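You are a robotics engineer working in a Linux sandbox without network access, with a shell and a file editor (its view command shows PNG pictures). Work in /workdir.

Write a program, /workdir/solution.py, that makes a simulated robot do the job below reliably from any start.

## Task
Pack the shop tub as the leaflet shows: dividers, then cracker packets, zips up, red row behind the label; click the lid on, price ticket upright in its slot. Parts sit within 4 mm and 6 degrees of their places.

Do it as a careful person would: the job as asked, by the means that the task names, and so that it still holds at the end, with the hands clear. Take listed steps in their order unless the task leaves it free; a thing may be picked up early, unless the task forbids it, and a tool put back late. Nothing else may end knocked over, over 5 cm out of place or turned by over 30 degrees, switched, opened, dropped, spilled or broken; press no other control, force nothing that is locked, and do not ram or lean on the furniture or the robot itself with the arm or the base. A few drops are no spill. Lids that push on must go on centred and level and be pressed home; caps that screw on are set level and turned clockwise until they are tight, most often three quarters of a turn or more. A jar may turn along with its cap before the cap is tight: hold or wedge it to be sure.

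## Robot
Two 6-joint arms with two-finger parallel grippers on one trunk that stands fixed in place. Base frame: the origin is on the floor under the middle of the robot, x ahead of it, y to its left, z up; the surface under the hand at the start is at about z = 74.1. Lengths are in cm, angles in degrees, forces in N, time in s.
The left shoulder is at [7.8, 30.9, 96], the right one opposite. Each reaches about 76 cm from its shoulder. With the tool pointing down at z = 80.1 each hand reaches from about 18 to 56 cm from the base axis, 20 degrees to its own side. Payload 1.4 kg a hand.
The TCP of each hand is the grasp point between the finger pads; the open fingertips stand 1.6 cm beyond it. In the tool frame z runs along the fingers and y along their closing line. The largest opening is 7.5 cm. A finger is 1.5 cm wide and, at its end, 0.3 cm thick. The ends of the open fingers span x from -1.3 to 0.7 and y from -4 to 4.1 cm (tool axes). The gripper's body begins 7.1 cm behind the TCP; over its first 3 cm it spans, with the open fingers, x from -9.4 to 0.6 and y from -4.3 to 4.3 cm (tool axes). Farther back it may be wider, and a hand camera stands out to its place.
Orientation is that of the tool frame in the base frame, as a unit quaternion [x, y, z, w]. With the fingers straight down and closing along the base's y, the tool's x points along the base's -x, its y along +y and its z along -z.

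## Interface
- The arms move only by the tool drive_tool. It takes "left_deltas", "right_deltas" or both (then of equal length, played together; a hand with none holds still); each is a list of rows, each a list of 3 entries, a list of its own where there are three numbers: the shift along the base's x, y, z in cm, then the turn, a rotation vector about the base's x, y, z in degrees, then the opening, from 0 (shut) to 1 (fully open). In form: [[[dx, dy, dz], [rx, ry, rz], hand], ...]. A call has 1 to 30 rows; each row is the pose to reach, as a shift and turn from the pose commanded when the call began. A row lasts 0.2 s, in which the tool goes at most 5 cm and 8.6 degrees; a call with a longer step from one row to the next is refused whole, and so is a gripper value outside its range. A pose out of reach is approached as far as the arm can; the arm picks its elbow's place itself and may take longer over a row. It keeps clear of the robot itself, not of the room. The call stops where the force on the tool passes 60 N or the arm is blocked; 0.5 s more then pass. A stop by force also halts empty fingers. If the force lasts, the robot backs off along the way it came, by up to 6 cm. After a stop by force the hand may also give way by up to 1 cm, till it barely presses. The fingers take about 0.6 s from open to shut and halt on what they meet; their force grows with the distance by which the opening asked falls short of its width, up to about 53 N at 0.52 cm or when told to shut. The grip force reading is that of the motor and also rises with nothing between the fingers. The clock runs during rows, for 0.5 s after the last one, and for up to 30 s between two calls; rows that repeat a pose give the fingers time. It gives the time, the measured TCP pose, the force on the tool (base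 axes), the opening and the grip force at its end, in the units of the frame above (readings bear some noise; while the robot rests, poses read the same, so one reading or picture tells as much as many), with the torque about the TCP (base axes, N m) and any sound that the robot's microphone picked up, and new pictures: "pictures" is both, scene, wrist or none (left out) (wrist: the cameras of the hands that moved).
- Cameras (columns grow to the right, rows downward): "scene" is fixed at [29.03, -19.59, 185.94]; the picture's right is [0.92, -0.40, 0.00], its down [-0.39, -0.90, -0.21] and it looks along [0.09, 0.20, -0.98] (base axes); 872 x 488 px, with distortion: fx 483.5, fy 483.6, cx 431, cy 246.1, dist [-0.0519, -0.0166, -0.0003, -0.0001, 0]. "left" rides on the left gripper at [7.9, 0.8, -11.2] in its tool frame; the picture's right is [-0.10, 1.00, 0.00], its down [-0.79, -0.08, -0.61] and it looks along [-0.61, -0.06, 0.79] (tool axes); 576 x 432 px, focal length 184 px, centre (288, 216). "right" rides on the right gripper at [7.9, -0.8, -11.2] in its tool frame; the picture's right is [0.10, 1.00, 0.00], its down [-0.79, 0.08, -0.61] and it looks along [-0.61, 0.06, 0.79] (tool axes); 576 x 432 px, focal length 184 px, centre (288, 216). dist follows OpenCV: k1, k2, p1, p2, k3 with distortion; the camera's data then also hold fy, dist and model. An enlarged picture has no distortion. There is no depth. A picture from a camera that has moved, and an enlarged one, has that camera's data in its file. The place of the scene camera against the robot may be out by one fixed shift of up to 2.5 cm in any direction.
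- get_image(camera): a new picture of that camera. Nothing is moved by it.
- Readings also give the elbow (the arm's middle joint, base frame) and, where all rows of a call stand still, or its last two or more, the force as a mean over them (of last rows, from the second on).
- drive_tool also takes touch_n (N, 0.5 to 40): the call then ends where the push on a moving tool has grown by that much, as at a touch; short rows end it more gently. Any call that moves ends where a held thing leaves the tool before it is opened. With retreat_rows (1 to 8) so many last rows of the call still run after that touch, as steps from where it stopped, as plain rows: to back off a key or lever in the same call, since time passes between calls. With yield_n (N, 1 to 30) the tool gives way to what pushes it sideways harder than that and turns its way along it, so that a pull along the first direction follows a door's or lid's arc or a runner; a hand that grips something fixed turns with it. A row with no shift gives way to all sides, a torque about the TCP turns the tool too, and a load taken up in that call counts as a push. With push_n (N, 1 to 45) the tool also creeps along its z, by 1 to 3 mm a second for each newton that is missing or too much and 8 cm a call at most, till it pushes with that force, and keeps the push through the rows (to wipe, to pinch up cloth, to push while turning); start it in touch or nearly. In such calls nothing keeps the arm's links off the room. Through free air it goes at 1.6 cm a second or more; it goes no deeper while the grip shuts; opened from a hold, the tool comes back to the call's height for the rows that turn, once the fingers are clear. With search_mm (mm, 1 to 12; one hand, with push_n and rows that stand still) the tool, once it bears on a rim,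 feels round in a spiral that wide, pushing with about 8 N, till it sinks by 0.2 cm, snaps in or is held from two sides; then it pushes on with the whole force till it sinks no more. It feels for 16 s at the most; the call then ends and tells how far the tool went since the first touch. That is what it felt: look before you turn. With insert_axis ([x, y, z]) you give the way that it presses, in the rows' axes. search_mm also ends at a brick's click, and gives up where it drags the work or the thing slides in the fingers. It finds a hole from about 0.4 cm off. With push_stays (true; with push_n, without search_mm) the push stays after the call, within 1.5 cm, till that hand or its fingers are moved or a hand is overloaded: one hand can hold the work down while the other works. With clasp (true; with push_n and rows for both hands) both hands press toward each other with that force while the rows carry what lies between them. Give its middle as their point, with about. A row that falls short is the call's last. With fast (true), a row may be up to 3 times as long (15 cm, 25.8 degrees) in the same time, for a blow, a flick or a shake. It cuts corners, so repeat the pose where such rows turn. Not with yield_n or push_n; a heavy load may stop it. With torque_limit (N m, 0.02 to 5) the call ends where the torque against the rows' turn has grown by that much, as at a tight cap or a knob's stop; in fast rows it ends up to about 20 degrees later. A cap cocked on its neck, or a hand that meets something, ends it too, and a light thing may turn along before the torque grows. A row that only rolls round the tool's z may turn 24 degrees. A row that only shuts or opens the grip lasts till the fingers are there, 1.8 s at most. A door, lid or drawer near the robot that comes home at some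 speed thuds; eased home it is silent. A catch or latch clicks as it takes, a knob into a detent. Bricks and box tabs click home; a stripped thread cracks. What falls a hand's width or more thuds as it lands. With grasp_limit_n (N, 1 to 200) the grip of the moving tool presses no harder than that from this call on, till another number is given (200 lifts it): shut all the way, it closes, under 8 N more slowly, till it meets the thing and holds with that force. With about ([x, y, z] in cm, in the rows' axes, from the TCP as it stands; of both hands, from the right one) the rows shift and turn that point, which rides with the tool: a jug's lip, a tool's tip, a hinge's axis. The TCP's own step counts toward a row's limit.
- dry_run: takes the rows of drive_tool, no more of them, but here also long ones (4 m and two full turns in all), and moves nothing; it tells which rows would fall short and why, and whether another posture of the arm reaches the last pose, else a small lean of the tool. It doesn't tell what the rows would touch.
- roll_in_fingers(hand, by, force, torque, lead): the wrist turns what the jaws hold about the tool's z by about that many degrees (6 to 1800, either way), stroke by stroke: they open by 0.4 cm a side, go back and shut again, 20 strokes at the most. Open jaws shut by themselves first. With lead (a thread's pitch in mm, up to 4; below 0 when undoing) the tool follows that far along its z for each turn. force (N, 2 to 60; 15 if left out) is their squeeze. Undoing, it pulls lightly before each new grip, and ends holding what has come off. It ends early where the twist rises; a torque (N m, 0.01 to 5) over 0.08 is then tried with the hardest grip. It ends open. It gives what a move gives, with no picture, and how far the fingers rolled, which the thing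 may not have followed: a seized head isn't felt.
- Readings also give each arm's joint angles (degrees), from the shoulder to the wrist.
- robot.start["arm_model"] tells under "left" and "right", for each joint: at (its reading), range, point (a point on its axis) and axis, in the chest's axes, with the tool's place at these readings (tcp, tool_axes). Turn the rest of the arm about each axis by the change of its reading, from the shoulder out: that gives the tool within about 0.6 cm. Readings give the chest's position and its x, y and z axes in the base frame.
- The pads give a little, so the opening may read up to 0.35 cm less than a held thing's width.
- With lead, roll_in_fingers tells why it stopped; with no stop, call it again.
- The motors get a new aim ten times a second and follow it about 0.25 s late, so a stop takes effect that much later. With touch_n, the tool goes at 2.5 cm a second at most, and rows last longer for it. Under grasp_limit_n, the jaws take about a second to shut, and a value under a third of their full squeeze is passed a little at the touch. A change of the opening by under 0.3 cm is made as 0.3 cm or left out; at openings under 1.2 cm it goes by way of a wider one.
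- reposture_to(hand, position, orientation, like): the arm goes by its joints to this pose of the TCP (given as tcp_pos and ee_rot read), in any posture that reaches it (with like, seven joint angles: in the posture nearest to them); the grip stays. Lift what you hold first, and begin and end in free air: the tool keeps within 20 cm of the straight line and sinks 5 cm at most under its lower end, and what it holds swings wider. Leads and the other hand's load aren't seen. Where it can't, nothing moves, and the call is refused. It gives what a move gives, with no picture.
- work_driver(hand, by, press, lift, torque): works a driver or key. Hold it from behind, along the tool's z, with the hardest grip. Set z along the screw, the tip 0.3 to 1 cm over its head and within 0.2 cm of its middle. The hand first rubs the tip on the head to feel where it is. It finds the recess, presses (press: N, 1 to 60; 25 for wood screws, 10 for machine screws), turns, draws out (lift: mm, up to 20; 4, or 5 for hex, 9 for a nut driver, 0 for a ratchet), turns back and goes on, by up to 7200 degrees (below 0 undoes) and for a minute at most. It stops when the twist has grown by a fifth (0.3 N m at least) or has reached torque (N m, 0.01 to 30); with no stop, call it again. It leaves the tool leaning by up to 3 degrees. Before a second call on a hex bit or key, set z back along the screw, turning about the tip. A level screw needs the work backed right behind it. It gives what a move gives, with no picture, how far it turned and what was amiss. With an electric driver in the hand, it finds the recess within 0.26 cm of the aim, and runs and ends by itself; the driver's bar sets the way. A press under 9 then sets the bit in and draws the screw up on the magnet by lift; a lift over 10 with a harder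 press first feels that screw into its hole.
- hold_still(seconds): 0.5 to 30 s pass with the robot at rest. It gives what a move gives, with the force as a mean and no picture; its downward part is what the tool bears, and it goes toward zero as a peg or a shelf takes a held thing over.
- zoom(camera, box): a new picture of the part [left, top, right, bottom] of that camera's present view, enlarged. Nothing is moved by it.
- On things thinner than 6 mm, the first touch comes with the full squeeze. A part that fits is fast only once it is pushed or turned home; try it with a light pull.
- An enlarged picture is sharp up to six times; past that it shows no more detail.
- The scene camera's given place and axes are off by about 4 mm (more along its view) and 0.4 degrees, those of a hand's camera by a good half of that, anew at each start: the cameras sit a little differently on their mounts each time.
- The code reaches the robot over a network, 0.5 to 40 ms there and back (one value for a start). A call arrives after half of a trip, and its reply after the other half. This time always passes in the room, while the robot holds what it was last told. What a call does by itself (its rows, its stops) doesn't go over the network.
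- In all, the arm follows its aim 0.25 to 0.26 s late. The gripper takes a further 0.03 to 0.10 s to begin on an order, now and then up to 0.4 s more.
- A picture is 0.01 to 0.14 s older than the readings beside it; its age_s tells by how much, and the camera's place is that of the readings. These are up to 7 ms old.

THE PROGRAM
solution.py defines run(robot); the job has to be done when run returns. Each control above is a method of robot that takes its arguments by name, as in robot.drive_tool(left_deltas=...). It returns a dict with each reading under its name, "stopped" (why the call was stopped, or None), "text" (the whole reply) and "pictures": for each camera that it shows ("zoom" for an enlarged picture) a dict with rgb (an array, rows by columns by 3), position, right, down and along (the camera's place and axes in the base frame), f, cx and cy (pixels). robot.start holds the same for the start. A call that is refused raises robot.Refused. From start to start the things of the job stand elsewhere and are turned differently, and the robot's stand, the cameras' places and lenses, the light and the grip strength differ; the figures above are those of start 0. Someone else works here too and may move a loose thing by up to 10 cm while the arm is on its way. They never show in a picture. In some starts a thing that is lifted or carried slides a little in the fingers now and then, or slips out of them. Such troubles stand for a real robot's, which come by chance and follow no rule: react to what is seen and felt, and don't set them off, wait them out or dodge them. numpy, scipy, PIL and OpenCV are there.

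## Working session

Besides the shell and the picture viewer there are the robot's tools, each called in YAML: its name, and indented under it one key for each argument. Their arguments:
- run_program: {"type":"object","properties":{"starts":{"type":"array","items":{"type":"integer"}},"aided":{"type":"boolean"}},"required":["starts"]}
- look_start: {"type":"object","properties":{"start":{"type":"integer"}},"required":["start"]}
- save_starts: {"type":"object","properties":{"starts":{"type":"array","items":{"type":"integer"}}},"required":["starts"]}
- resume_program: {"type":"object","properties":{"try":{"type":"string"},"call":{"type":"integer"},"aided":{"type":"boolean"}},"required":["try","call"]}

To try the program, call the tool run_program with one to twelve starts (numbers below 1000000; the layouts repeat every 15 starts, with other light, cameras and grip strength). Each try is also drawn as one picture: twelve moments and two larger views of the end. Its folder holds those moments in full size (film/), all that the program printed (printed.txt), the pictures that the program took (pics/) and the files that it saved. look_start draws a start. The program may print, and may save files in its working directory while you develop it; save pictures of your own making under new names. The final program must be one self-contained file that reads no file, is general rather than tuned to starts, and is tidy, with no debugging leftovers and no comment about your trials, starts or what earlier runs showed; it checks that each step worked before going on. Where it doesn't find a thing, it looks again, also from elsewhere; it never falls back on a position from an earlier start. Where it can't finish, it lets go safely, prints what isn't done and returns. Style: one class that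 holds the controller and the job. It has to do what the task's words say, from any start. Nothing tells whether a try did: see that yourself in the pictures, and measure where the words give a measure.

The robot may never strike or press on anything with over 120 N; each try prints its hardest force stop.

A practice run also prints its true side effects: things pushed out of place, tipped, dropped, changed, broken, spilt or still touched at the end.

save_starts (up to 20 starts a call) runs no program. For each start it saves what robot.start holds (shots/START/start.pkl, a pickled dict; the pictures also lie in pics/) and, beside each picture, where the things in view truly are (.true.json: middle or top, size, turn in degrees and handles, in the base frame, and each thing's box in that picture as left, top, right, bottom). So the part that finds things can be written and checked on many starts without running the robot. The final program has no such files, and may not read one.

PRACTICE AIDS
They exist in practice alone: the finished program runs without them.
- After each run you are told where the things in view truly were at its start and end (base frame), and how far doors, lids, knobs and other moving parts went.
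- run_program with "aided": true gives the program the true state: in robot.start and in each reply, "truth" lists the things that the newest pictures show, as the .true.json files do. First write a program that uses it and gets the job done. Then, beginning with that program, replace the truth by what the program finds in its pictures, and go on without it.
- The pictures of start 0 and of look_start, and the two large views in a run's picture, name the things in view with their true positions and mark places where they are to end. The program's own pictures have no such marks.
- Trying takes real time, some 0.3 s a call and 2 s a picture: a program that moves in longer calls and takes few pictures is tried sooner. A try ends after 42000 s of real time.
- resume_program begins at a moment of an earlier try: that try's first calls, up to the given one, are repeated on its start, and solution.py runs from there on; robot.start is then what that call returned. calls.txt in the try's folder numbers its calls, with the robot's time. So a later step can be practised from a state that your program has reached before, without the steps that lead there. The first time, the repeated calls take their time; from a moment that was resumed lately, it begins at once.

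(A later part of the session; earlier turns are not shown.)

```bash
cd /workdir && sed -n 420,860p src/e_job.py
```

```text
        """Carries a held part to hover in the tub's frame; returns the way round that it faces."""
        arm, tub = part.parent, self.tub
        for _ in range(4):
            self.park(self.other(arm), part.post)
            before, grasp = self.pose(tub), inverse(self.in_hand(part))
            half = self.facing(arm, before @ hover, grasp)
            if half is None:
                self.site = NEAR_SITE
            else:
                self.travel(arm, before @ hover @ half @ grasp)
            self.locate(self.other(arm), tub, part)
            if half is not None and np.linalg.norm((self.pose(tub) - before)[:2, 3]) < 1.5:
                return half
            self.fetch_tub()
        raise Setback('the %s could not be brought over the tub' % part.name)

    def lower(self, part, place, stages, slack):
        """Lowers a held part, setting it right at each stage; tells whether it got to its place."""
        handedness = turn(W, 180 * (part.grasp[0, 0] < 0))
        for halt in stages:
            goal = place @ handedness @ halt.offset @ handedness
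            for _ in range(4):
                self.bring(part, goal, touch_n=8)
                (self.sight if halt is stages[0] else self.inspect)(part.parent, part)
                miss = self.miss(part, goal)
                if miss[2] > .7:
                    return False
                if (miss < halt.tolerance).all():
                    break
        self.bring(part, place, touch_n=8, pace=.4)
        return (self.miss(part, place) < slack).all()

    def let_go(self, part, place):
        arm = part.parent
        self.relax(arm)
        self.set_grip(arm, part.release)
        self.assume(part, self.tub, place, sigmas((.15, .1, .3), (1.5, 2, 1)))
        self.lift(arm, 5, 8)
        self.inspect(arm, part)

    def insert(self, part, place, stages, slack, fasten=lambda arm: True):
        """Sets a part into its place in the tub's frame; where it is stopped, it tries a little aside."""
        hover = shift(z=.5) @ place @ stages[0].offset
        for _ in range(8):
            try:
                if part.fallen and self.recover(part, place, shift(.7) @ NEAR_SITE @ hover, slack):
                    return
                if not self.is_arm(part.parent):
                    self.take(part, hover)
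                goal = place @ self.carry(part, hover)
                aside = turn(W, 137.5 * part.stops)[:3, 0] * np.sqrt(part.stops / 3) * stages[1].tolerance[:3]
                if self.lower(part, goal @ shift(*aside), stages, slack) and fasten(part.parent):
                    self.let_go(part, goal)
                    if (self.miss(part, goal) < slack).all():
                        return
                else:
                    self.relax(part.parent)
                    self.bring(part, goal @ stages[0].offset)
                    self.jolt(part)
                    part.stops, part.post = part.stops + 1, FRONT_POST if part.post == SIDE_POST else SIDE_POST
            except Slipped:
                self.lose(part)
        raise Setback('the %s does not go into its place' % part.name)

    # ------------------------------------------------------------ parts that have fallen

    def lose(self, part):
        part.fallen, part.shape, part.source = True, part.shapes[1], self.pose(part)
        self.assume_standing(part, shift(-100, 0))

    def look_round(self, arm, part, middle, extent, distance):
        """Pairs of pictures of a place from all sides, each with its camera's pose and what may hide the part."""
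        place, views = shift(middle[0], middle[1] + 1, middle[2] - 3), []
        corners = middle + box_points([(-extent, extent), (-extent, extent), (-3, 3)])
        corners = corners[np.hypot(*(corners - middle).T[:2]) < 1.1 * extent]
        self.park(self.other(arm))
        for yaw, pitch, roll in ((65, 10, -20), (20, -12, 0), (0, 22, 0), (-75, 0, 12)):
            if not self.overlook(arm, place, yaw, pitch, roll, distance):
                continue
            for aside in (0, 3.5):
                self.glide(arm, shift(*-aside * self.outward(arm, self.pose(arm))) @ self.pose(arm), pace=1.2)
                view = self.photograph(arm, corners)
                for stand in (self.tray, self.rack, self.tub):
                    self.track(view, stand)
                self.cover(view, part)
                view.eye = self.eye(arm)
                views.append(view)
        return views

    def hunt(self, part):
        """Searches for a part round where it was last known, then farther off; a closer look settles each find."""
        last = apply(part.source, part.hull.mean(1))
        places = [(np.r_[last[:2] + aside, ORIGIN[2] + 3], 15)
                  for aside in ((0, 0), (12, 0), (-6, 14), (-6, -14), (14, 20), (14, -20))]
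        for middle, wide in (places[0], (last - 2 * W, 6), *places[1:]):
            for extent, distance, enough in ((wide, 34, .55), (8.5, 27, .8)):
                self.assume_standing(part, shift(-100, 0))
                arm = part.arm if abs(middle[1]) < 10 else self.left if middle[1] > 0 else self.right
                found = self.make_out(self.look_round(arm, part, middle, extent, distance), part, middle, extent)
                middle = apply(found.pose, part.hull.mean(1))
                if found.merit < enough:
                    break
            else:
                part.source = found.pose
                return self.assume(part, None, inverse(on_table()) @ found.pose, sigmas(.12, 1.2))
        raise Setback('the %s has fallen and was not found' % part.name)

    def holds(self, part):
        """The ways to take a part that lies anyhow: by its top, by its faces at another side, or by two sides."""
        length, half, height = part.hull[:, 1]
        top, openings = shift(z=height + part.bite), (part.opening - .4, part.widths[1] + .8)
        for narrow, pitch, flip, roll in product((0, 1), (15, 25, 5, -8), (0, 180), (0, -10, 10, -20, 20)):
            yield Record(grasp=top @ tool(flip, pitch, roll), held=top @ tool(flip, pitch), opening=openings[narrow],
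                         widths=part.widths, squeeze=part.squeeze, top=True, flat=False,
                         cost=narrow / 2 + abs(roll) / 25 + abs(pitch - 15) / 60)
        if part is self.lid:
            return
        spots = [(u, w, np.sign(u) * 90) for u in (-length, length) for w in (.27 * height, .5 * height)]
        spots += [(u, 0, 180) for u in ((0, 1.5 - length, length - 1.5) if length > 4 else (0,))]
        for (u, w, angle), flip, pitch in product(spots, (0, 180), range(-45, 46, 15)):
            grasp = shift(u, 0, w) @ turn(V, angle) @ shift(z=-.3) @ tool(flip, pitch)
            yield Record(grasp=grasp, held=grasp, opening=half + 1.8, widths=(max(half - .1, EMPTY), 2 * half + .4),
                         squeeze=2 if part.wrinkled else part.squeeze, top=False, flat=False, cost=1 + abs(pitch) / 90)
        if length > 4:
            yaw, width, spots = 0, height, [(u, 0, height / 2) for u in (-4.4, 4.4)]
        else:
            yaw, width, spots = 90, 2 * length, [(0, 0, height * share) for share in (.42, .25, .58)]
        rolls = (0, -12, 12) if part.wrinkled else (0,)
        for spot, side, flip, pitch, roll in product(spots, (-90, 90), (0, 180), range(-30, 46, 15), rolls):
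            dip = 0 if part.wrinkled else max(np.sin(pitch * DEG) * TIP_CORNERS)
            face = shift(*spot) @ turn(U, side) @ turn(W, yaw) @ shift(z=dip - .65 * half)
            grasp = face @ tool(flip, pitch, roll) @ shift(z=-TIP)
            yield Record(grasp=grasp, held=grasp, opening=width + 1., widths=(width - 1.2, width + .6),
                         squeeze=20 if length > 4 else 4, top=False, flat=not part.wrinkled,
                         cost=1.2 + abs(pitch) / 60 + abs(roll) / 30 + abs(spot[2] - spots[0][2]) / 2)

    def risk(self, part, target, opening):
        """How much a hand at target and its wrist would crowd the table and the other things, or shut on them."""
        points = np.vstack([hand_points(opening, .5), box_points(((-11, 2), (-5, 5), (-26, -12)), 1.5)])
        points = apply(target @ shift(z=-.6), points)
        room = np.minimum(self.room(points, part, exact=True), points[:, 2] - ORIGIN[2])
        jaws = TIP_CORNERS, (-.4 * opening, .4 * opening), (0, TIP + (.2 if opening < 3 else -.5))
        pinched = opening > 0 and (self.room(apply(target, box_points(jaws, .2)), part, exact=True) < 0).any()
        return np.maximum(.3 - room, 0).sum() + 30 * pinched

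    def safest(self, part, holds, suits):
        """The hold that is least risky, counting it as a risk if it does not suit: the risk, the arm, the hold."""
        pose, best = self.pose(part), (np.inf, np.inf, None, None)
        for hold, arm in product(sorted(holds, key=lambda hold: hold.cost), self.arms):
            target = pose @ hold.grasp
            if (hold.cost < best[0] and target[2, 2] < -.55 and self.reaches(arm, target, target @ shift(z=-4))
                    and self.reaches(arm, shift(*self.outward(arm, pose) + 2 * W) @ target)):
                risk = self.risk(part, target, hold.opening)
                if hold.cost + risk < best[0] and not suits(arm, hold):
                    risk += 6
                if hold.cost + risk < best[0]:
                    best = hold.cost + risk, risk, arm, hold
        return best[1:]

    def make_room(self, part):
        """Slides a stand away from a part that has fallen on the table beside it; tells whether there was one."""
        points = apply(self.pose(part), box_points(part.hull, 1.))
        feet = points[points[:, 2] < ORIGIN[2] + .6]

        def gap(stand, pose, spots):
            local = apply(inverse(pose), spots)[:, :2]
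            return np.maximum(stand.hull[:2, 0] - local, local - stand.hull[:2, 1]).max(1).min(initial=4.)

        ways = sorted(product(range(-6, 5, 2), range(-6, 7, 2)), key=np.linalg.norm)
        for stand, slide in ((self.tub, self.slide_tub), (self.tray, self.slide_tray), (self.rack, self.slide_rack)):
            start = self.pose(stand)
            goals = [shift(*way) @ start for way in ways]
            goal = max(goals, key=lambda goal: gap(stand, goal, points) - 9 * (self.berth(stand, goal) < 1))
            if len(feet) and gap(stand, start, feet) > -1 and gap(stand, goal, points) > gap(stand, start, points) + 1:
                with suppress(OutOfReach):
                    slide(goal)
                    return True
        return False

    def nudge(self, part):
        """Draws a fallen part by a fingertip to where it is easier to take; tells whether there is such a place."""
        pose, way = self.pose(part), ZERO
        points, middle = apply(pose, box_points(part.hull, 1.)), apply(pose, part.hull.mean(1))

        def cramp(way):
            far = min(np.hypot(*(middle + way - arm.chain.points[0])[:2]) for arm in self.arms) - 45
            room = self.room(points + way + 3 * W, part, exact=True)
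            return np.square(np.maximum(3 - room, 0)).mean() + max(far, 0) / 10

        def suits(arm, tip):
            ends = [shift(*share * way) @ pose @ tip.grasp for share in (.5, 1)]
            return self.reaches(arm, *ends) and all(self.risk(part, end, 0) < 1.5 for end in ends)

        for _ in range(14):
            way = min((way + (x, y, 0) for x, y in product((0, -.5, .5), repeat=2)), key=cramp)
        if np.linalg.norm(way) < .9:
            return False
        back = -way / np.linalg.norm(way)
        spots = (apply(pose, np.unique(box_points(part.hull * [[1], [0], [1]], 2.), axis=0)) + middle) / 2
        spots = [(spot + (part.hull[1, 1] + .6) * W, 1 + np.linalg.norm(spot - middle + back) / 2) for spot in spots]
        if points[:, 2].min() < ORIGIN[2] + .6:
            behind = middle + (((points - middle) @ back).max() + 1.5) * back
            spots.append((np.r_[behind[:2], ORIGIN[2] + 1], 0))
        tips = [Record(grasp=inverse(pose) @ shift(*spot) @ tool(yaw, pitch) @ shift(z=-TIP), opening=0.,
                       cost=cost + pitch / 100 + tool(yaw)[:3, 0] @ back / 4)
                for spot, cost in spots for yaw in range(-120, 121, 30) for pitch in (5, 30, 45)]
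        risk, arm, tip = self.safest(part, tips, suits)
        if risk < 1.5:
            self.close_in(arm, part, tip)
            part.source = self.drag(arm, self.pose(part) @ tip.grasp, way) @ pose
        return risk < 1.5

    def close_in(self, arm, part, hold):
        """Brings a hand to just short of its hold on a fallen part, looking on the way."""
        self.park(self.other(arm))
        self.travel(arm, self.above(arm, self.pose(part) @ hold.grasp @ shift(z=-4), 7), hold.opening)
        for back in (4, 2):
            view = self.photograph(arm, self.extent(part), 5.)
            for thing in (self.tray, self.rack, self.tub, part):
                self.track(view, thing)
            self.glide(arm, self.pose(part) @ hold.grasp @ shift(z=-back), touch_n=10)

    def pick_up(self, arm, part, hold):
        self.close_in(arm, part, hold)
        self.track(self.photograph(arm, self.extent(part)), part)
        target = self.pose(part) @ hold.grasp
        self.glide(arm, target @ shift(z=-1.2), target, touch_n=8, pace=.4)
        if hold.flat and abs(self.pose(part)[2, 1]) > .99:
            self.press(arm, 4, 16)
        if (inverse(target) @ self.pose(arm))[2, 3] > -.6:
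            self.seize(arm, part, hold.held, hold.squeeze, hold.widths)
        self.lift(arm, 10, 11)

    def meeting(self, part, giver, held, openings, hover):
        """Where the other hand best takes a held part by its top: the joints' margin, the part's pose, the grasp."""
        taker, options = self.other(giver), [(-1, None, None)]
        holding = apply(held, np.vstack([hand_points(opening) for opening in openings]))
        taking = hand_points(part.opening)
        needed = np.where(taking[:, 2] > -2, .4, 1.9) + .3 * len(openings)
        top = shift(z=part.hull[2, 1] + part.bite)
        grasps = [top @ tool(flip, pitch) for pitch in (15, 25, 5) for flip in (0, 180)]
        grasps = [grasp for grasp in grasps if (cdist(holding, apply(grasp, taking)) > needed).all()
                  and self.facing(taker, hover, grasp) is not None]

        def ease(arm, pose):
            if apply(pose, (-4.4, 0, -20))[1] * arm.side < 7 or pose[2, 2] > .2:
                return -1
            sets = [self.joints_for(arm, pose @ shift(z=-back)) for back in (0, 8)]
            return min(-1 if joints is None else np.abs(arm.limits.T - joints).min() for joints in sets)

        for quaternion in np.random.default_rng(0).normal(size=(1500 * bool(grasps), 4)):
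            pose = frame(from_quaternion(quaternion), (44, 0, ORIGIN[2] + 23)) @ shift(*-part.hull.mean(1))
            giving = ease(giver, pose @ held)
            options += [(min(giving, ease(taker, pose @ grasp)), pose, grasp) for grasp in grasps if giving > 0]
        return max(options, key=lambda option: option[0])

    def swap(self, giver, taker):
        """Opens one hand as the other shuts: a packet that both squeeze at once has its crackers broken."""
        self.set_grip(taker, .3)
        giver.grip, taker.grip = (giver.width + .5) / OPEN, 0.
        rows = {arm.name + '_deltas': [[[0, 0, 0], [0, 0, 0], arm.grip]] * 2 for arm in self.arms}
        self.read(self.robot.drive_tool(**rows, pictures='none'))

    def hand_over(self, part, hover):
        """Passes a part to the other hand, which takes it by its top; tells whether that worked."""
        giver, taker = part.parent, self.other(part.parent)
        for _ in range(5):
            width, seen = giver.width, 0
            _, pose, grasp = self.meeting(part, giver, inverse(self.in_hand(part)), [width], hover)
            if pose is None:
                break
            self.park(taker)
            self.travel(giver, pose @ inverse(self.in_hand(part)))
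            self.track(self.photograph(giver, self.extent(part), 4.), part)
            if not self.near(part, pose, 2, 15):
                continue
            self.travel(taker, self.pose(part) @ grasp @ shift(z=-8), part.opening)
            for back in (5, 2.5, 0):
                seen += sum(self.track(self.photograph(arm, self.extent(part)), part) for arm in (giver, taker))
                self.glide(taker, *(self.pose(part) @ grasp @ shift(z=-depth) for depth in (back + 2, back)), pace=.6)
            if seen and part.wrinkled and width < 4.95:
                self.swap(giver, taker)
            taken = seen and self.seize(taker, part, grasp, part.squeeze, (part.widths[0], .8))
            if taken:
                self.set_grip(giver, width + 1.4)
            free = giver if taken else taker
            self.glide(free, self.pose(free) @ shift(z=-7), pace=1.)
            if taken:
                part.source = on_table(*pose[:2, 3])
                return True
            self.jolt(part)
        return False

    def set_down(self, arm):
        """Lays what a hand holds on the freest spot of the table."""
        part = self.carried(arm)
        if part is None:
            return
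        probes = self.probes(arm, arm.width + 1.5)
        hand = frame(part.source[:3, :3]) @ shift(*-part.hull.mean(1)) @ inverse(self.in_hand(part))
        hand = shift(z=-apply(hand, probes)[:, 2].min()) @ hand
        body = apply(self.in_hand(part), box_points(part.hull))
        targets = [on_table(x, y) @ turn(W, yaw) @ hand
                   for yaw, x, y in product(range(0, 360, 45), (32, 40, 48), range(-18, 25, 6))]
        target = max(targets, key=lambda pose: (self.reaches(arm, pose, shift(z=4) @ pose),
                                                self.room(apply(pose, probes)).min() > 1.5,
                                                self.room(apply(pose, body)).min()))
        self.park(self.other(arm))
        self.travel(arm, self.above(arm, target, 6))
        self.descend(arm, target, 6)
        self.set_grip(arm, arm.width + 1.5)
        self.lose(part)
        self.lift(arm, 4, 10)

    def recover(self, part, place, hover, slack):
        """Gets a fallen part into a hand that can bring it to hover; tells whether it has fallen into its place."""
        def suits(arm, hold):
            if hold.top:
                return self.facing(arm, hover, hold.held) is not None
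            return self.meeting(part, arm, hold.held, hold.widths, hover)[0] > 5

        holds = list(self.holds(part))
        for count in range(8):
            if self.is_arm(part.parent):
                if np.isclose(part.grasp[2, 3], part.hull[2, 1] + part.bite) or self.hand_over(part, hover):
                    part.fallen, part.shape = False, part.shapes[0]
                    self.fetch_tub()
                    return False
                self.set_down(part.parent)
            self.hunt(part)
            for goal in (place, place @ turn(W, 180)):
                if (self.miss(part, goal) < slack).all() and part is not self.lid:
                    part.fallen, part.shape = False, part.shapes[0]
                    self.assume(part, self.tub, goal, sigmas(.15, 1.5))
                    return True
            risk, arm, hold = self.safest(part, holds, suits)
            if risk > 1.5 and count < 5 and (self.make_room(part) or (risk > 8 or count % 2) and self.nudge(part)):
                continue
            if risk < 25:
                hold.cost += .7
                self.pick_up(arm, part, hold)
        raise Setback('the %s has fallen and could not be picked up' % part.name)

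    # ------------------------------------------------------------ the job

    def set_divider(self, plate, place):
        stages = [stage(TUB.height + .5, (.12, .2, .4), (2, 1.2, 1.5)),
                  stage(PLATE.height + .7, (.1, .1, .4), (2, 1, 1)), stage(.6, (.3, .25, .4), (3, 2, 2))]
        self.insert(plate, place, stages, sigmas((.35, .35, .3), (5, 2.5, 3)))

    def set_packet(self, colour, number, place):
        packet = [packet for packet in self.packets if packet.name.startswith(colour)][number]
        if packet.parent is self.tray and self.least_roll(packet, shift(.5) @ self.pose(packet)) > packet.rolls:
            self.bring_tray(packet)
        stages = [stage(TUB.height + .5, (.2, .2, .5), (2, 2, 3)),
                  stage(PLATE.height + .7, (.12, .25, .4), (2, 1.5, 3)), stage(.8, (.4, .4, .5), (3, 3, 4))]
        self.insert(packet, place, stages, sigmas((.4, .4, .4), (5, 5, 6)))

    def click(self, arm):
        """Presses the lid harder and harder until it is heard to snap on."""
        for force in (15, 25, 35, 45, 45):
            if 'snap' not in self.heard:
                self.press(arm, force, 12)
        self.relax(arm, 3.5)
        self.loosen(self.tub, sigmas((.8, .8, 0), (0, 0, 3)))
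        return 'snap' in self.heard

    def close_lid(self):
        lid, tub = self.lid, self.tub
        if lid.parent is None and not lid.fallen:
            self.park(self.right)
            self.discover(self.left, lid, self.pose(lid)[:2, 3], (12, 12), heading(self.pose(lid)) + SWING)
            self.bring_lid()
        self.heard = ''
        stages = [stage(2.5, (.2, .2, .5), 1.5), stage(.9, (.1, .1, .25), (.8, .6, .5))]
        self.insert(lid, shift(z=LID.seat), stages, sigmas((.7, .7, .4), (5, 5, 3)), self.click)
        self.things = [thing for thing in self.things if thing is not lid]
        tub.shape, tub.hull[2, 1] = placed(lid.shape, shift(z=LID.seat), tub.hull), LID.seat + LID.top
        self.loosen(tub, sigmas((.2, .2, .12), (.1, .1, .5)))

    def set_ticket(self):
        """Dips one corner into the slot and brings it up to the slot's end, so that the other corner fits in."""
        depth = LID.top - LID.floor
        stages = [stage(depth + 1.2, (.2, .2, .4), (2, 1.5, 1.5)),
                  stage(depth + .75, (.12, .08, .2), (2, 1.5, .8), -.3, 8),
                  stage(depth - .25, (.5, .25, .2), (3, 4, 1.5), .2, 8), stage(.4, (.3, .25, .4), 3)]
        self.insert(self.ticket, shift(z=LID.seat + LID.floor), stages, sigmas((.35, .35, .35), (5, 4, 4)))

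    def put_back(self, stand, move):
        for _ in range(3):
            if stand.origin is None or self.near(stand, stand.origin, 2, 15):
                return
            move(stand.origin)
        raise Setback('the %s is not back in its place' % stand.name)

    def steps(self):
        floor = shift(z=TUB.floor)
        yield 'finding the things', self.survey
        yield 'fetching the tub', self.fetch_tub
        for plate, u in zip(self.shorts, (TUB.groove, -TUB.groove)):
            yield 'short divider', partial(self.set_divider, plate, floor @ shift(u) @ turn(W, 90))
        for plate, v in zip(self.longs, (TUB.row, 0, -TUB.row)):
            yield 'long divider', partial(self.set_divider, plate, floor @ shift(0, v))
        for row, colour in enumerate(COLOURS):
            for number in range(3):
                place = floor @ shift((1 - number) * TUB.cell, (row - 1.5) * TUB.row)
                yield colour + ' packet', partial(self.set_packet, colour, number, place)
        yield 'tray back in its place', partial(self.put_back, self.tray, self.slide_tray)
        yield 'lid', self.close_lid
        yield 'ticket', self.set_ticket
        yield 'rack back in its place', partial(self.put_back, self.rack, self.slide_rack)
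        for arm in self.arms:
            yield arm.name + ' hand clear', partial(self.park, arm)

    def attempt(self, step):
        """Does a step, afresh after a setback; returns the last setback if it never worked."""
        for _ in range(3):
            try:
                return step()
            except (Setback, self.robot.Refused) as trouble:
                setback = trouble
        return setback

    def give_up(self):
        for arm in self.arms:
            for move in (partial(self.lift, straight=5, rise=10), self.set_down, self.park):
                with suppress(Setback, self.robot.Refused):
                    move(arm)

    def work(self):
        steps = list(self.steps())
        for count, (_, step) in enumerate(steps):
            setback = self.attempt(step)
            if setback is not None:
                self.give_up()
                print('Stopped: %s. Not done: %s.' % (setback, ', '.join(name for name, _ in steps[count:])))
                return
        print('The tub is packed, its lid is on and the ticket stands in its slot.')
```

```bash
cd /workdir && cat src/d_core.py
```

```text
class Packer:
    """The filter, the arms' control and the job."""

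    PLAY = np.array([.15, .15, .15, .25, .25, .25])

    def __init__(self, robot):
        self.robot = robot
        self.mean, self.covariance = np.zeros(0), np.zeros((0, 0))
        self.scale = self.unknown([.025])
        self.left, self.right = self.arms = [self.new_arm(name) for name in ('left', 'right')]
        self.read(robot.start)
        self.things, self.heard = [], ''
        self.prepare_job()

    # ------------------------------------------------------------ filter

    def unknown(self, sigma):
        slots = np.arange(len(sigma)) + len(self.mean)
        self.mean = np.r_[self.mean, np.zeros(len(sigma))]
        self.covariance = np.pad(self.covariance, (0, len(sigma)))
        self.covariance[slots, slots] = np.square(sigma)
        return slots

    def new_arm(self, name):
        start = self.robot.start
        data, camera = start['arm_model'][name], start['pictures'][name]
        chest = frame(np.array(start['chest axes']).T, start['chest position'])
        axes = np.array(data['axis'])[JOINTS] @ chest[:3, :3].T
        chain = Record(axes=axes / np.linalg.norm(axes, axis=1)[:, None], zero=np.array(data['at'])[JOINTS],
                       points=apply(chest, np.array(data['point'])[JOINTS]),
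                       tool=self.squared(chest @ frame(np.array(data['tool_axes']).T, data['tcp'])))
        hand = frame(from_quaternion(start[name + '_ee_rot']), start[name + '_tcp_pos'])
        eye = self.squared(frame(np.array([camera['right'], camera['down'], camera['along']]).T, camera['position']))
        limits = np.array(data['range'])[JOINTS] + (3, -3)
        limits[2, 0] = 30
        arm = Record(name=name, side=1 if name == 'left' else -1, chain=chain, limits=limits, joints=chain.zero,
                     mount=inverse(hand) @ eye, focal=camera['f'], size=np.array(camera['rgb'].shape[1::-1]),
                     offset=self.unknown([1, 1, 1, 3.5, 3.5, 3.5]), play=self.unknown(self.PLAY),
                     base=self.unknown([2.5, 2.5, 1.6] if name == 'left' else [0, 0, 1.6]),
                     sag=self.unknown([1, .6, .5, .5, .4, .4]), seat=self.unknown(sigmas(.2, .25)),
                     grip=1., parent=None)
        arm.slots = np.r_[arm.offset, arm.play, arm.base, arm.sag, arm.seat]
        return arm

    @staticmethod
    def squared(pose):
        left, _, right = np.linalg.svd(pose[:3, :3])
        return frame(left @ right, pose[:3, 3])

    def new_thing(self, name, shape, hull, repeats=(), enough=.6, **handling):
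        """hull is the box to keep clear of; repeats are the steps at which the thing looks the same."""
        thing = Record(name=name, shape=shape, hull=np.reshape(hull, (3, 2)), repeats=repeats, enough=enough,
                       parent=None, base=None, settled=True, fallen=False, stops=0,
                       slots=self.unknown([0.] * 6), **handling)
        self.things.append(thing)
        return thing

    def assume(self, thing, parent, base, sigma):
        """Starts a thing afresh at base in its parent's frame; no parent means on the table."""
        thing.parent, thing.base = parent, base
        self.mean[thing.slots] = self.covariance[thing.slots] = self.covariance[:, thing.slots] = 0
        self.loosen(thing, sigma)

    def assume_standing(self, thing, pose, length=5., angle=20.):
        base = shift(*pose[:2, 3]) @ turn(W, heading(pose))
        self.assume(thing, None, base, sigmas((length, length, .03), (.1, .1, angle)))

    def loosen(self, thing, sigma, about=np.eye(4)):
        """Adds to a thing's uncertainty, along and round the axes of a frame that is given in its own."""
        lever = np.kron(np.eye(2), about[:3, :3])
        lever[:3, 3:] = np.cross(about[:3, 3], about[:3, :3].T).T
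        self.covariance[np.ix_(thing.slots, thing.slots)] += lever * np.square(sigma) @ lever.T

    def pose(self, item, state=None):
        """The pose of a thing or a hand, or with None that of the table."""
        state = self.mean if state is None else state
        if item is None:
            return on_table()
        if not self.is_arm(item):
            return self.pose(item.parent, state) @ item.base @ twist(state[item.slots])
        error = state[item.offset] + state[item.play] + state[item.sag] * stretch(item.joints)
        pose = forward(item.chain, item.joints + error) @ item.rest
        pose[:3, 3] = ORIGIN + (pose[:3, 3] + state[item.base] - ORIGIN) / (1 + state[self.scale[0]])
        return pose

    def is_arm(self, item):
        return item is self.left or item is self.right

    def eye(self, arm, state=None):
        state = self.mean if state is None else state
        mount = arm.mount @ twist(state[arm.seat])
        mount[:3, 3] /= 1 + state[self.scale[0]]
        return self.pose(arm, state) @ mount

    def seen_from(self, arm, thing, state=None):
        """A thing's pose in a camera's frame, and how its twist follows the filter's state."""
        state = self.mean if state is None else state
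        slots, item = [*self.scale, *arm.slots], thing
        while item is not None:
            slots, item = slots + list(item.slots), item.parent
        pose = inverse(self.eye(arm, state)) @ self.pose(thing, state)
        slope = np.zeros((6, len(state)))
        for slot in set(slots):
            nudged = state.copy()
            nudged[slot] += 1e-4
            slope[:, slot] = untwist(inverse(self.eye(arm, nudged) @ pose) @ self.pose(thing, nudged)) * 1e4
        return pose, slope

    def update(self, arm, thing, found):
        damp = np.linalg.inv(np.eye(6) + found.information * sigmas(.02, .06) ** 2)
        information, pull, state = damp @ found.information, damp @ found.pull, self.mean
        for _ in range(3):
            pose, slope = self.seen_from(arm, thing, state)
            cross = self.covariance @ slope.T
            gain = cross @ np.linalg.inv(np.eye(6) + information @ slope @ cross)
            away = untwist(inverse(found.pose) @ pose) + slope @ (self.mean - state)
            state = self.mean + gain @ (pull - information @ away)
        self.mean = state
        self.covariance -= gain @ information @ cross.T
        self.covariance = (self.covariance + self.covariance.T) / 2

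    def read(self, reply):
        """Takes in the readings; joints that have moved forget their play."""
        for arm in self.arms:
            joints = np.array(reply[arm.name + '_joint angles'])[JOINTS]
            travel = np.abs(joints - arm.joints)
            keep = np.exp(-travel / 3 - np.linalg.norm(travel) / 30)
            self.mean[arm.play] *= keep
            self.covariance[arm.play] *= keep[:, None]
            self.covariance[:, arm.play] *= keep
            self.covariance[arm.play, arm.play] += (1 - keep ** 2) * self.PLAY ** 2
            self.covariance[arm.offset, arm.offset] += .03 ** 2 * np.linalg.norm(travel) / 30
            arm.joints, arm.width = joints, reply[arm.name + '_grip_width']
            arm.force = np.array(reply[arm.name + '_wrist_force'])
            arm.reading = frame(from_quaternion(reply[arm.name + '_ee_rot']), reply[arm.name + '_tcp_pos'])
            arm.rest = inverse(forward(arm.chain, joints)) @ arm.reading

    # ------------------------------------------------------------ looking

    def photograph(self, arm, points=None, margin=1.5):
        """A picture enlarged to show the points, or else the whole view."""
        half, middle = arm.size / 2, arm.size / 2
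        if points is not None:
            points = apply(inverse(self.eye(arm)), points)
            spots = np.clip(project(Record(focal=arm.focal, centre=half), points), 0, arm.size)
            reach = np.ptp(spots, axis=0) / 2 + margin * arm.focal / max(np.median(points[:, 2]), 5)
            half = np.ceil(np.clip((reach / half).max(), 1 / 6, 1) * half / (4, 3) - 1e-6) * (4, 3)
            middle = np.clip((spots.min(0) + spots.max(0)) // 2, half, arm.size - half)
        reply = self.robot.zoom(camera=arm.name, box=[int(k) for k in (*(middle - half), *(middle + half))])
        picture = reply['pictures']['zoom']
        return Record(arm=arm, rgb=np.asarray(picture['rgb'], np.float32), focal=picture['f'], covers=[],
                      centre=np.array([picture['cx'], picture['cy']]) - .5)

    def whole(self, thing):
        """A thing's model together with the parts that are settled in it."""
        parts = [part for part in self.things if part.parent is thing and part.settled]
        return joined(thing.shape, *(placed(part.shape, part.base) for part in parts)) if parts else thing.shape

    def extent(self, *things):
        return np.vstack([apply(self.pose(thing), self.whole(thing).edges[:, POINT]) for thing in things])

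    def cover(self, view, thing):
        back = inverse(self.eye(view.arm))
        others = [(other, other.shape) for other in self.things if other.base is not None and other is not thing
                  and not (other.parent is thing and other.settled)]
        others += [(arm, hand_model(arm.width)) for arm in self.arms]
        view.covers = [(back @ self.pose(item), shape.blocks) for item, shape in others]

    def measure(self, view, thing, starts=(None,), reach=None):
        expected, slope = self.seen_from(view.arm, thing)
        spread, shape = slope @ self.covariance @ slope.T, self.whole(thing)
        self.cover(view, thing)
        return max((fit(view, shape, expected, spread, start, reach) for start in starts),
                   key=lambda found: found.agreed * found.score * (1 - .15 * (found.surprise > 50)))

    def jolt(self, thing):
        """Allows for a slip of a thing in the fingers, or for a nudge where it stands."""
        if self.is_arm(thing.parent):
            self.loosen(thing, sigmas((.5, .05, .5), (6, 25, 1) if thing.fallen else (1, 6, 1)), thing.grasp)
        elif thing.parent is None and not thing.fallen:
            self.loosen(thing, sigmas((.4, .4, 0), (0, 0, 2.5)))
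        else:
            self.loosen(thing, sigmas(.3, 3))

    def track(self, view, thing):
        """Corrects the filter by a thing that the picture shows about where it is expected."""
        found = self.measure(view, thing)
        before = self.covariance.copy()
        if found.score < .95:
            self.jolt(thing)
            expected, slope = self.seen_from(view.arm, thing)
            draws = np.random.default_rng(0).multivariate_normal(ZERO.repeat(2), slope @ self.covariance @ slope.T, 8)
            starts = [None] + [expected @ twist(1.2 * draw) for draw in draws]
            starts += [expected @ shift(u) for u in (-1.4, 1.4) if thing.hull[0, 1] > 4]
            if thing.repeats and found.score < .8:
                pose = self.pose(thing)
                starts += self.guesses(view, thing, pose[:2, 3], (8, 8), heading(pose) + np.arange(-9, 10, 3))[0][:5]
            elif self.is_arm(thing.parent):
                pivot, most = thing.grasp, 99 if thing.fallen else 27
                starts += [expected @ pivot @ turn(V, angle) @ inverse(pivot) for angle in range(-most, most + 1, 6)]
            moved = self.measure(view, thing, starts)
            if moved.agreed > 1.12 * found.agreed + 2 and moved.score > found.score or found.surprise > 50:
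                found = moved
            else:
                self.covariance = before.copy()
        if found.score < thing.enough or found.surprise > 50 or found.agreed < 6:
            self.covariance = before
            return False
        self.update(view.arm, thing, found)
        return True

    def guesses(self, view, thing, middle, extent, yaws):
        """Likely poses, in the camera's frame, of a thing within extent of middle, and their error in px."""
        eye = self.eye(view.arm)
        grid = np.mgrid[-extent[0]:extent[0] + .1:.8, -extent[1]:extent[1] + .1:.8, 0:1].reshape(3, -1).T
        centre = inverse(eye) @ on_table(*middle)
        slack = int(np.clip(.6 * view.focal / np.linalg.norm(centre[:3, 3]), 2, 9))
        poses = [centre @ turn(W, yaw) for yaw in yaws]
        return search(view, self.whole(thing), poses, grid @ eye[:3, :3], slack, 10), 2.2 * slack

    def candidate(self, view, thing, middle, extent, yaws):
        """The best fit of a thing that stands within extent of middle, and its pose; changes nothing."""
        eye, (starts, reach) = self.eye(view.arm), self.guesses(view, thing, middle, extent, yaws)
        before, fits = (self.mean.copy(), self.covariance.copy(), thing.parent, thing.base), []
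        for _ in range(4):
            for start in starts:
                self.assume_standing(thing, eye @ start, 8., 25.)
                fits.append(self.measure(view, thing, reach=reach))
            best = np.argmax([found.agreed * found.score * (found.surprise < 40) for found in fits])
            if best < len(fits) - len(starts):
                break
            starts = [fits[best].pose @ shift(way * u, way * v) for u, v in thing.repeats for way in (-1, 1)]
        self.mean, self.covariance, thing.parent, thing.base = before
        return fits[best], eye @ fits[best].pose

    def make_out(self, views, part, middle, extent):
        """The fit of a part that lies anyhow within extent of middle, from pairs of views."""
        if not views:
            return Record(pose=np.eye(4), merit=0)
        grid = np.mgrid[0:2 * extent + 6:.5, 0:2 * extent + 6:.5, 0:19:.5]
        space = Record(low=np.r_[middle[:2] - extent - 3, ORIGIN[2] + .1], step=.5, size=grid.shape[1:])
        grid, points = grid.reshape(3, -1).T + space.low, np.zeros((0, 3))
        space.taken = self.room(grid, part, self.tub, self.tray, self.rack, exact=True) < .3
        if part.wrinkled:
            points = thinned(np.vstack([wrinkles(*pair) for pair in zip(views[::2], views[1::2])]))
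            points = points[(self.room(points, part, exact=True) > .4) & (points[:, 2] > ORIGIN[2] + .8)
                            & (np.abs(points - middle)[:, :2].max(1) < extent + 2)]
            counts = np.bincount(cells_of(space, points), minlength=len(grid)).reshape(space.size)
            space.skin = np.minimum(gaussian_filter(counts * 1., .9) * 2, 1).ravel()
        else:
            space.skin = np.mean([tinted(view, int(part.shape.edges[0, TINT]), grid) for view in views], 0) ** 2 * .7
        for view in views[::2]:
            view.open = ~np.any([hidden(apply(inverse(view.eye @ cover), grid), inverse(cover)[:3, 3], blocks)
                                 for cover, blocks in view.covers], axis=0)
        starts = sift(views[::2], space, part.shape.edges, part.source, 14)
        fits = [fit_all(views, points, part.shape, start) for start in starts]
        core = (box_points(part.hull) + part.hull.mean(1)) / 2
        for found in fits:
            body, upward = apply(found.pose, box_points(part.hull, 1.)), found.pose[2, :3]
            free = space.taken[cells_of(space, apply(found.pose, core))].mean() < .5
            lying = body[:, 2].min() < ORIGIN[2] + 1.2 and np.abs(upward).max() > .92
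            supported = lying or self.room(body, part, exact=True).min() < 1.2
            found.merit = (found.merit + .06 * upward[2]) * free * (1 if supported else .5)
        return max(fits, key=lambda found: found.merit)

    def find(self, arm, thing, middle, extent, yaws):
        """Searches the camera's view for a standing thing, then an enlargement of the likeliest place."""
        corners = np.array([(x, y, z) for x in (-1, 1) for y in (-1, 1) for z in (0, 1)])
        view = self.photograph(arm, apply(on_table(*middle), corners * (*extent, 9)), 5.)
        _, pose = self.candidate(view, thing, middle, extent, yaws)
        view = self.photograph(arm, apply(pose, self.whole(thing).edges[:, POINT]), 4.)
        found, pose = self.candidate(view, thing, pose[:2, 3], (4.8, 4.8), heading(pose) + np.arange(-16, 17, 4))
        if found.score < thing.enough or found.agreed < 20 or found.surprise > 40:
            return False
        expected, slope = self.seen_from(arm, thing)
        away = untwist(inverse(expected) @ found.pose)[:2]
        if away @ np.linalg.solve(slope[:2] @ self.covariance @ slope[:2].T, away) > 12:
            self.assume_standing(thing, pose, 8., 25.)
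        self.update(arm, thing, found)
        return True

    # ------------------------------------------------------------ moving

    def joints_for(self, arm, target, near=None):
        """The joint readings that truly bring the hand to target, or None if it is out of reach."""
        error = self.mean[arm.offset] + self.mean[arm.play]
        position = ORIGIN + (target[:3, 3] - ORIGIN) * (1 + self.mean[self.scale[0]]) - self.mean[arm.base]
        if near is None:
            bearing = self.bearing(arm, position)
            spin = np.clip((heading(target @ turn(V, 180)) - bearing + 180) % 360 - 180, -110, 110)
            near = np.array([-arm.side * bearing, 45, 75, 45, 90, arm.side * spin])
        joints, miss = solve_joints(arm.chain, frame(target[:3, :3], position) @ inverse(arm.rest), near + error,
                                    arm.limits + error[:, None])
        return joints - error - self.mean[arm.sag] * stretch(joints - error) if miss < .03 else None

    def reaches(self, arm, *targets):
        return all(self.joints_for(arm, target) is not None for target in targets)

    def drive(self, arm, path, grip=None, **options):
        """Plays joint readings as rows; returns why the call was stopped, if it was."""
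        arm.grip = arm.grip if grip is None else float(np.clip(grip, 0, 1))
        poses = [forward(arm.chain, joints) @ arm.rest for joints in path]
        for first in range(0, len(poses), 18):
            rows, last = [], arm.reading
            for pose in poses[first:first + 18]:
                step = untwist(inverse(last) @ pose)
                count = int(np.ceil(max(np.linalg.norm(step[:3]) / 4.8, np.linalg.norm(step[3:]) / DEG / 8.2, .5)))
                for between in (blend(last, pose, (k + 1) / count) for k in range(count)):
                    spin = turn_vector(between[:3, :3] @ arm.reading[:3, :3].T) / DEG
                    rows.append([(between[:3, 3] - arm.reading[:3, 3]).tolist(), spin.tolist(), arm.grip])
                last = pose
            reply = self.robot.drive_tool(**{arm.name + '_deltas': rows[:30]}, pictures='none', **options)
            self.read(reply)
            self.heard += reply.get('heard') or ''
            if 'left the tool' in (reply['stopped'] or ''):
                raise Slipped('a thing slipped out of the %s hand' % arm.name)
            if reply['stopped']:
                return reply['stopped']
        return None

    def glide(self, arm, *targets, pace=2.5, wait=0, **options):
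        """Moves the hand along straight lines after wait rows; pace is in cm a row."""
        path, joints, last = [arm.joints] * wait, arm.joints, self.pose(arm)
        for target in targets:
            step = untwist(inverse(last) @ target)
            count = int(np.ceil(max(np.linalg.norm(step[:3]), np.linalg.norm(step[3:]) / DEG / 2.4, .01) / pace))
            for k in range(count):
                joints = self.joints_for(arm, blend(last, target, (k + 1) / count), joints)
                if joints is None:
                    raise Setback('a place is out of the %s arm\'s reach' % arm.name)
                path.append(joints)
            last = target
        return self.drive(arm, path, **options)

    def carried(self, arm):
        return next((thing for thing in self.things if thing.parent is arm), None)

    def probes(self, arm, opening):
        """Points on the outside of a hand, its camera and its load, in the tool's frame."""
        points = [hand_points(opening)]
        load = self.carried(arm)
        if load is not None:
            points.append(apply(self.in_hand(load), box_points(load.hull)))
        return np.vstack(points)

    def in_hand(self, thing):
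        return thing.base @ twist(self.mean[thing.slots])

    def room(self, points, *ignore, exact=False):
        """How far each of the points stays from the things on the table: from their hulls, unless exact."""
        least = np.full(len(points), np.inf)
        for thing in self.things:
            if not self.is_arm(thing.parent) and not any(thing is other for other in ignore):
                local = apply(inverse(self.pose(thing)), points)
                for box in thing.shape.solids if exact else [thing.hull]:
                    least = np.minimum(least, np.maximum(box[:, 0] - local, local - box[:, 1]).max(1))
        return least

    def headroom(self, points, *ignore):
        return np.minimum(self.room(points, *ignore), points[:, 2] - ORIGIN[2]).min()

    def pose_at(self, arm, joints):
        now, arm.joints = arm.joints, joints
        pose, arm.joints = self.pose(arm), now
        return pose

    def raised(self, arm, pose, rise):
        """Joints for a pose lifted by rise, with the fingers leant outward as far as the reach asks."""
        across = np.cross(W, self.outward(arm, pose))
        for lean in range(0, 41, 5):
            joints = self.joints_for(arm, frame(rotation(-across * lean * DEG) @ pose[:3, :3], pose[:3, 3] + rise * W))
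            if joints is not None:
                return joints
        return None

    def travel(self, arm, target, opening=None):
        """Moves the hand through free air by its joints, in as low an arch as clears everything."""
        goal, start = self.joints_for(arm, target), self.pose(arm)
        if goal is None:
            raise Setback('a place is out of the %s arm\'s reach' % arm.name)
        probes, best = self.probes(arm, max(arm.width, opening or 0)), None
        ends = min(self.headroom(apply(pose, probes)) for pose in (start, target))
        for rise in (0, 2, 4, 7, 10):
            stops = [self.raised(arm, pose, rise) for pose in (start, target)] if rise else []
            path = [arm.joints]
            for stop in [joints for joints in stops if joints is not None] + [goal]:
                count = 1 + int(np.abs(stop - path[-1]).max() / 4)
                path += list(np.linspace(path[-1], stop, count + 1)[1:])
            middle = path[len(path) // 4:-(len(path) // 4) or None]
            room = min(self.headroom(apply(self.pose_at(arm, joints), probes)) - needed
                       for part, needed in ((path, min(ends - .2, 1.5)), (middle, min(ends + .5, 1.5)))
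                       for joints in part)
            if best is None or room > best[0] + .05:
                best = room, path
            if room >= 0:
                break
        path = best[1]
        path = path[1:-1] + [(path[-2] + 3 * goal) / 4, goal]
        if self.drive(arm, path, None if opening is None else opening / OPEN):
            raise Setback('the %s arm was stopped on its way' % arm.name)

    def above(self, arm, pose, rise):
        """The pose lifted by rise, or by as much of it as the arm reaches."""
        for part in (1, .8, .6, .4, .2):
            joints = self.raised(arm, pose, rise * part)
            if joints is not None:
                return self.pose_at(arm, joints)
        return pose

    def lift(self, arm, straight, rise):
        """Takes the hand up by rise, of which the first part is straight up."""
        pose = self.pose(arm)
        steps = [shift(z=height) @ pose for height in range(1, straight + 1)]
        highest = [step for step in steps if self.reaches(arm, step)][-1:]
        self.glide(arm, *highest, self.above(arm, pose, rise), pace=1.6)

    def press(self, arm, force, rows=8):
        self.drive(arm, [arm.joints] * rows, push_n=force, insert_axis=[0, 0, -1])

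    def relax(self, arm, most=7):
        """Eases off a press, by which the soft joints have been bent, to so many N at most."""
        for _ in range(4):
            if arm.force[2] > most:
                self.glide(arm, shift(z=(arm.force[2] - most + 4) / 25) @ self.pose(arm), pace=.6)

    def set_grip(self, arm, opening, **options):
        """Opens or shuts the fingers to so many cm."""
        self.drive(arm, [arm.joints] * 2, opening / OPEN, **options)

    def vantage(self, arm, point, yaw, pitch, roll, distance, ahead=10.):
        """The hand's pose that shows a point so many degrees ahead of the fingers' direction."""
        pose = tool(yaw, pitch, roll)
        ray = pose[:3, :3] @ (-np.sin(ahead * DEG), 0, np.cos(ahead * DEG))
        return shift(*(point - distance * ray - pose[:3, :3] @ arm.mount[:3, 3])) @ pose

    def lookout(self, arm, poses):
        """Takes a camera to the first of the poses that is high enough, if possible with the elbow well bent."""
        poses = [pose for pose in poses if self.height(pose) > 16 and self.reaches(arm, pose)]
        if poses:
            pose = max(poses, key=lambda pose: min(self.joints_for(arm, pose)[2], BENT))
            self.travel(arm, pose, None if self.carried(arm) else OPEN)
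        return bool(poses)

    def bearing(self, arm, point):
        way = point - arm.chain.points[0]
        return np.arctan2(way[1], way[0]) / DEG

    def outward(self, arm, pose):
        return turn(W, self.bearing(arm, pose[:3, 3]))[:3, 0]

    def height(self, pose):
        return pose[2, 3] - ORIGIN[2]
```

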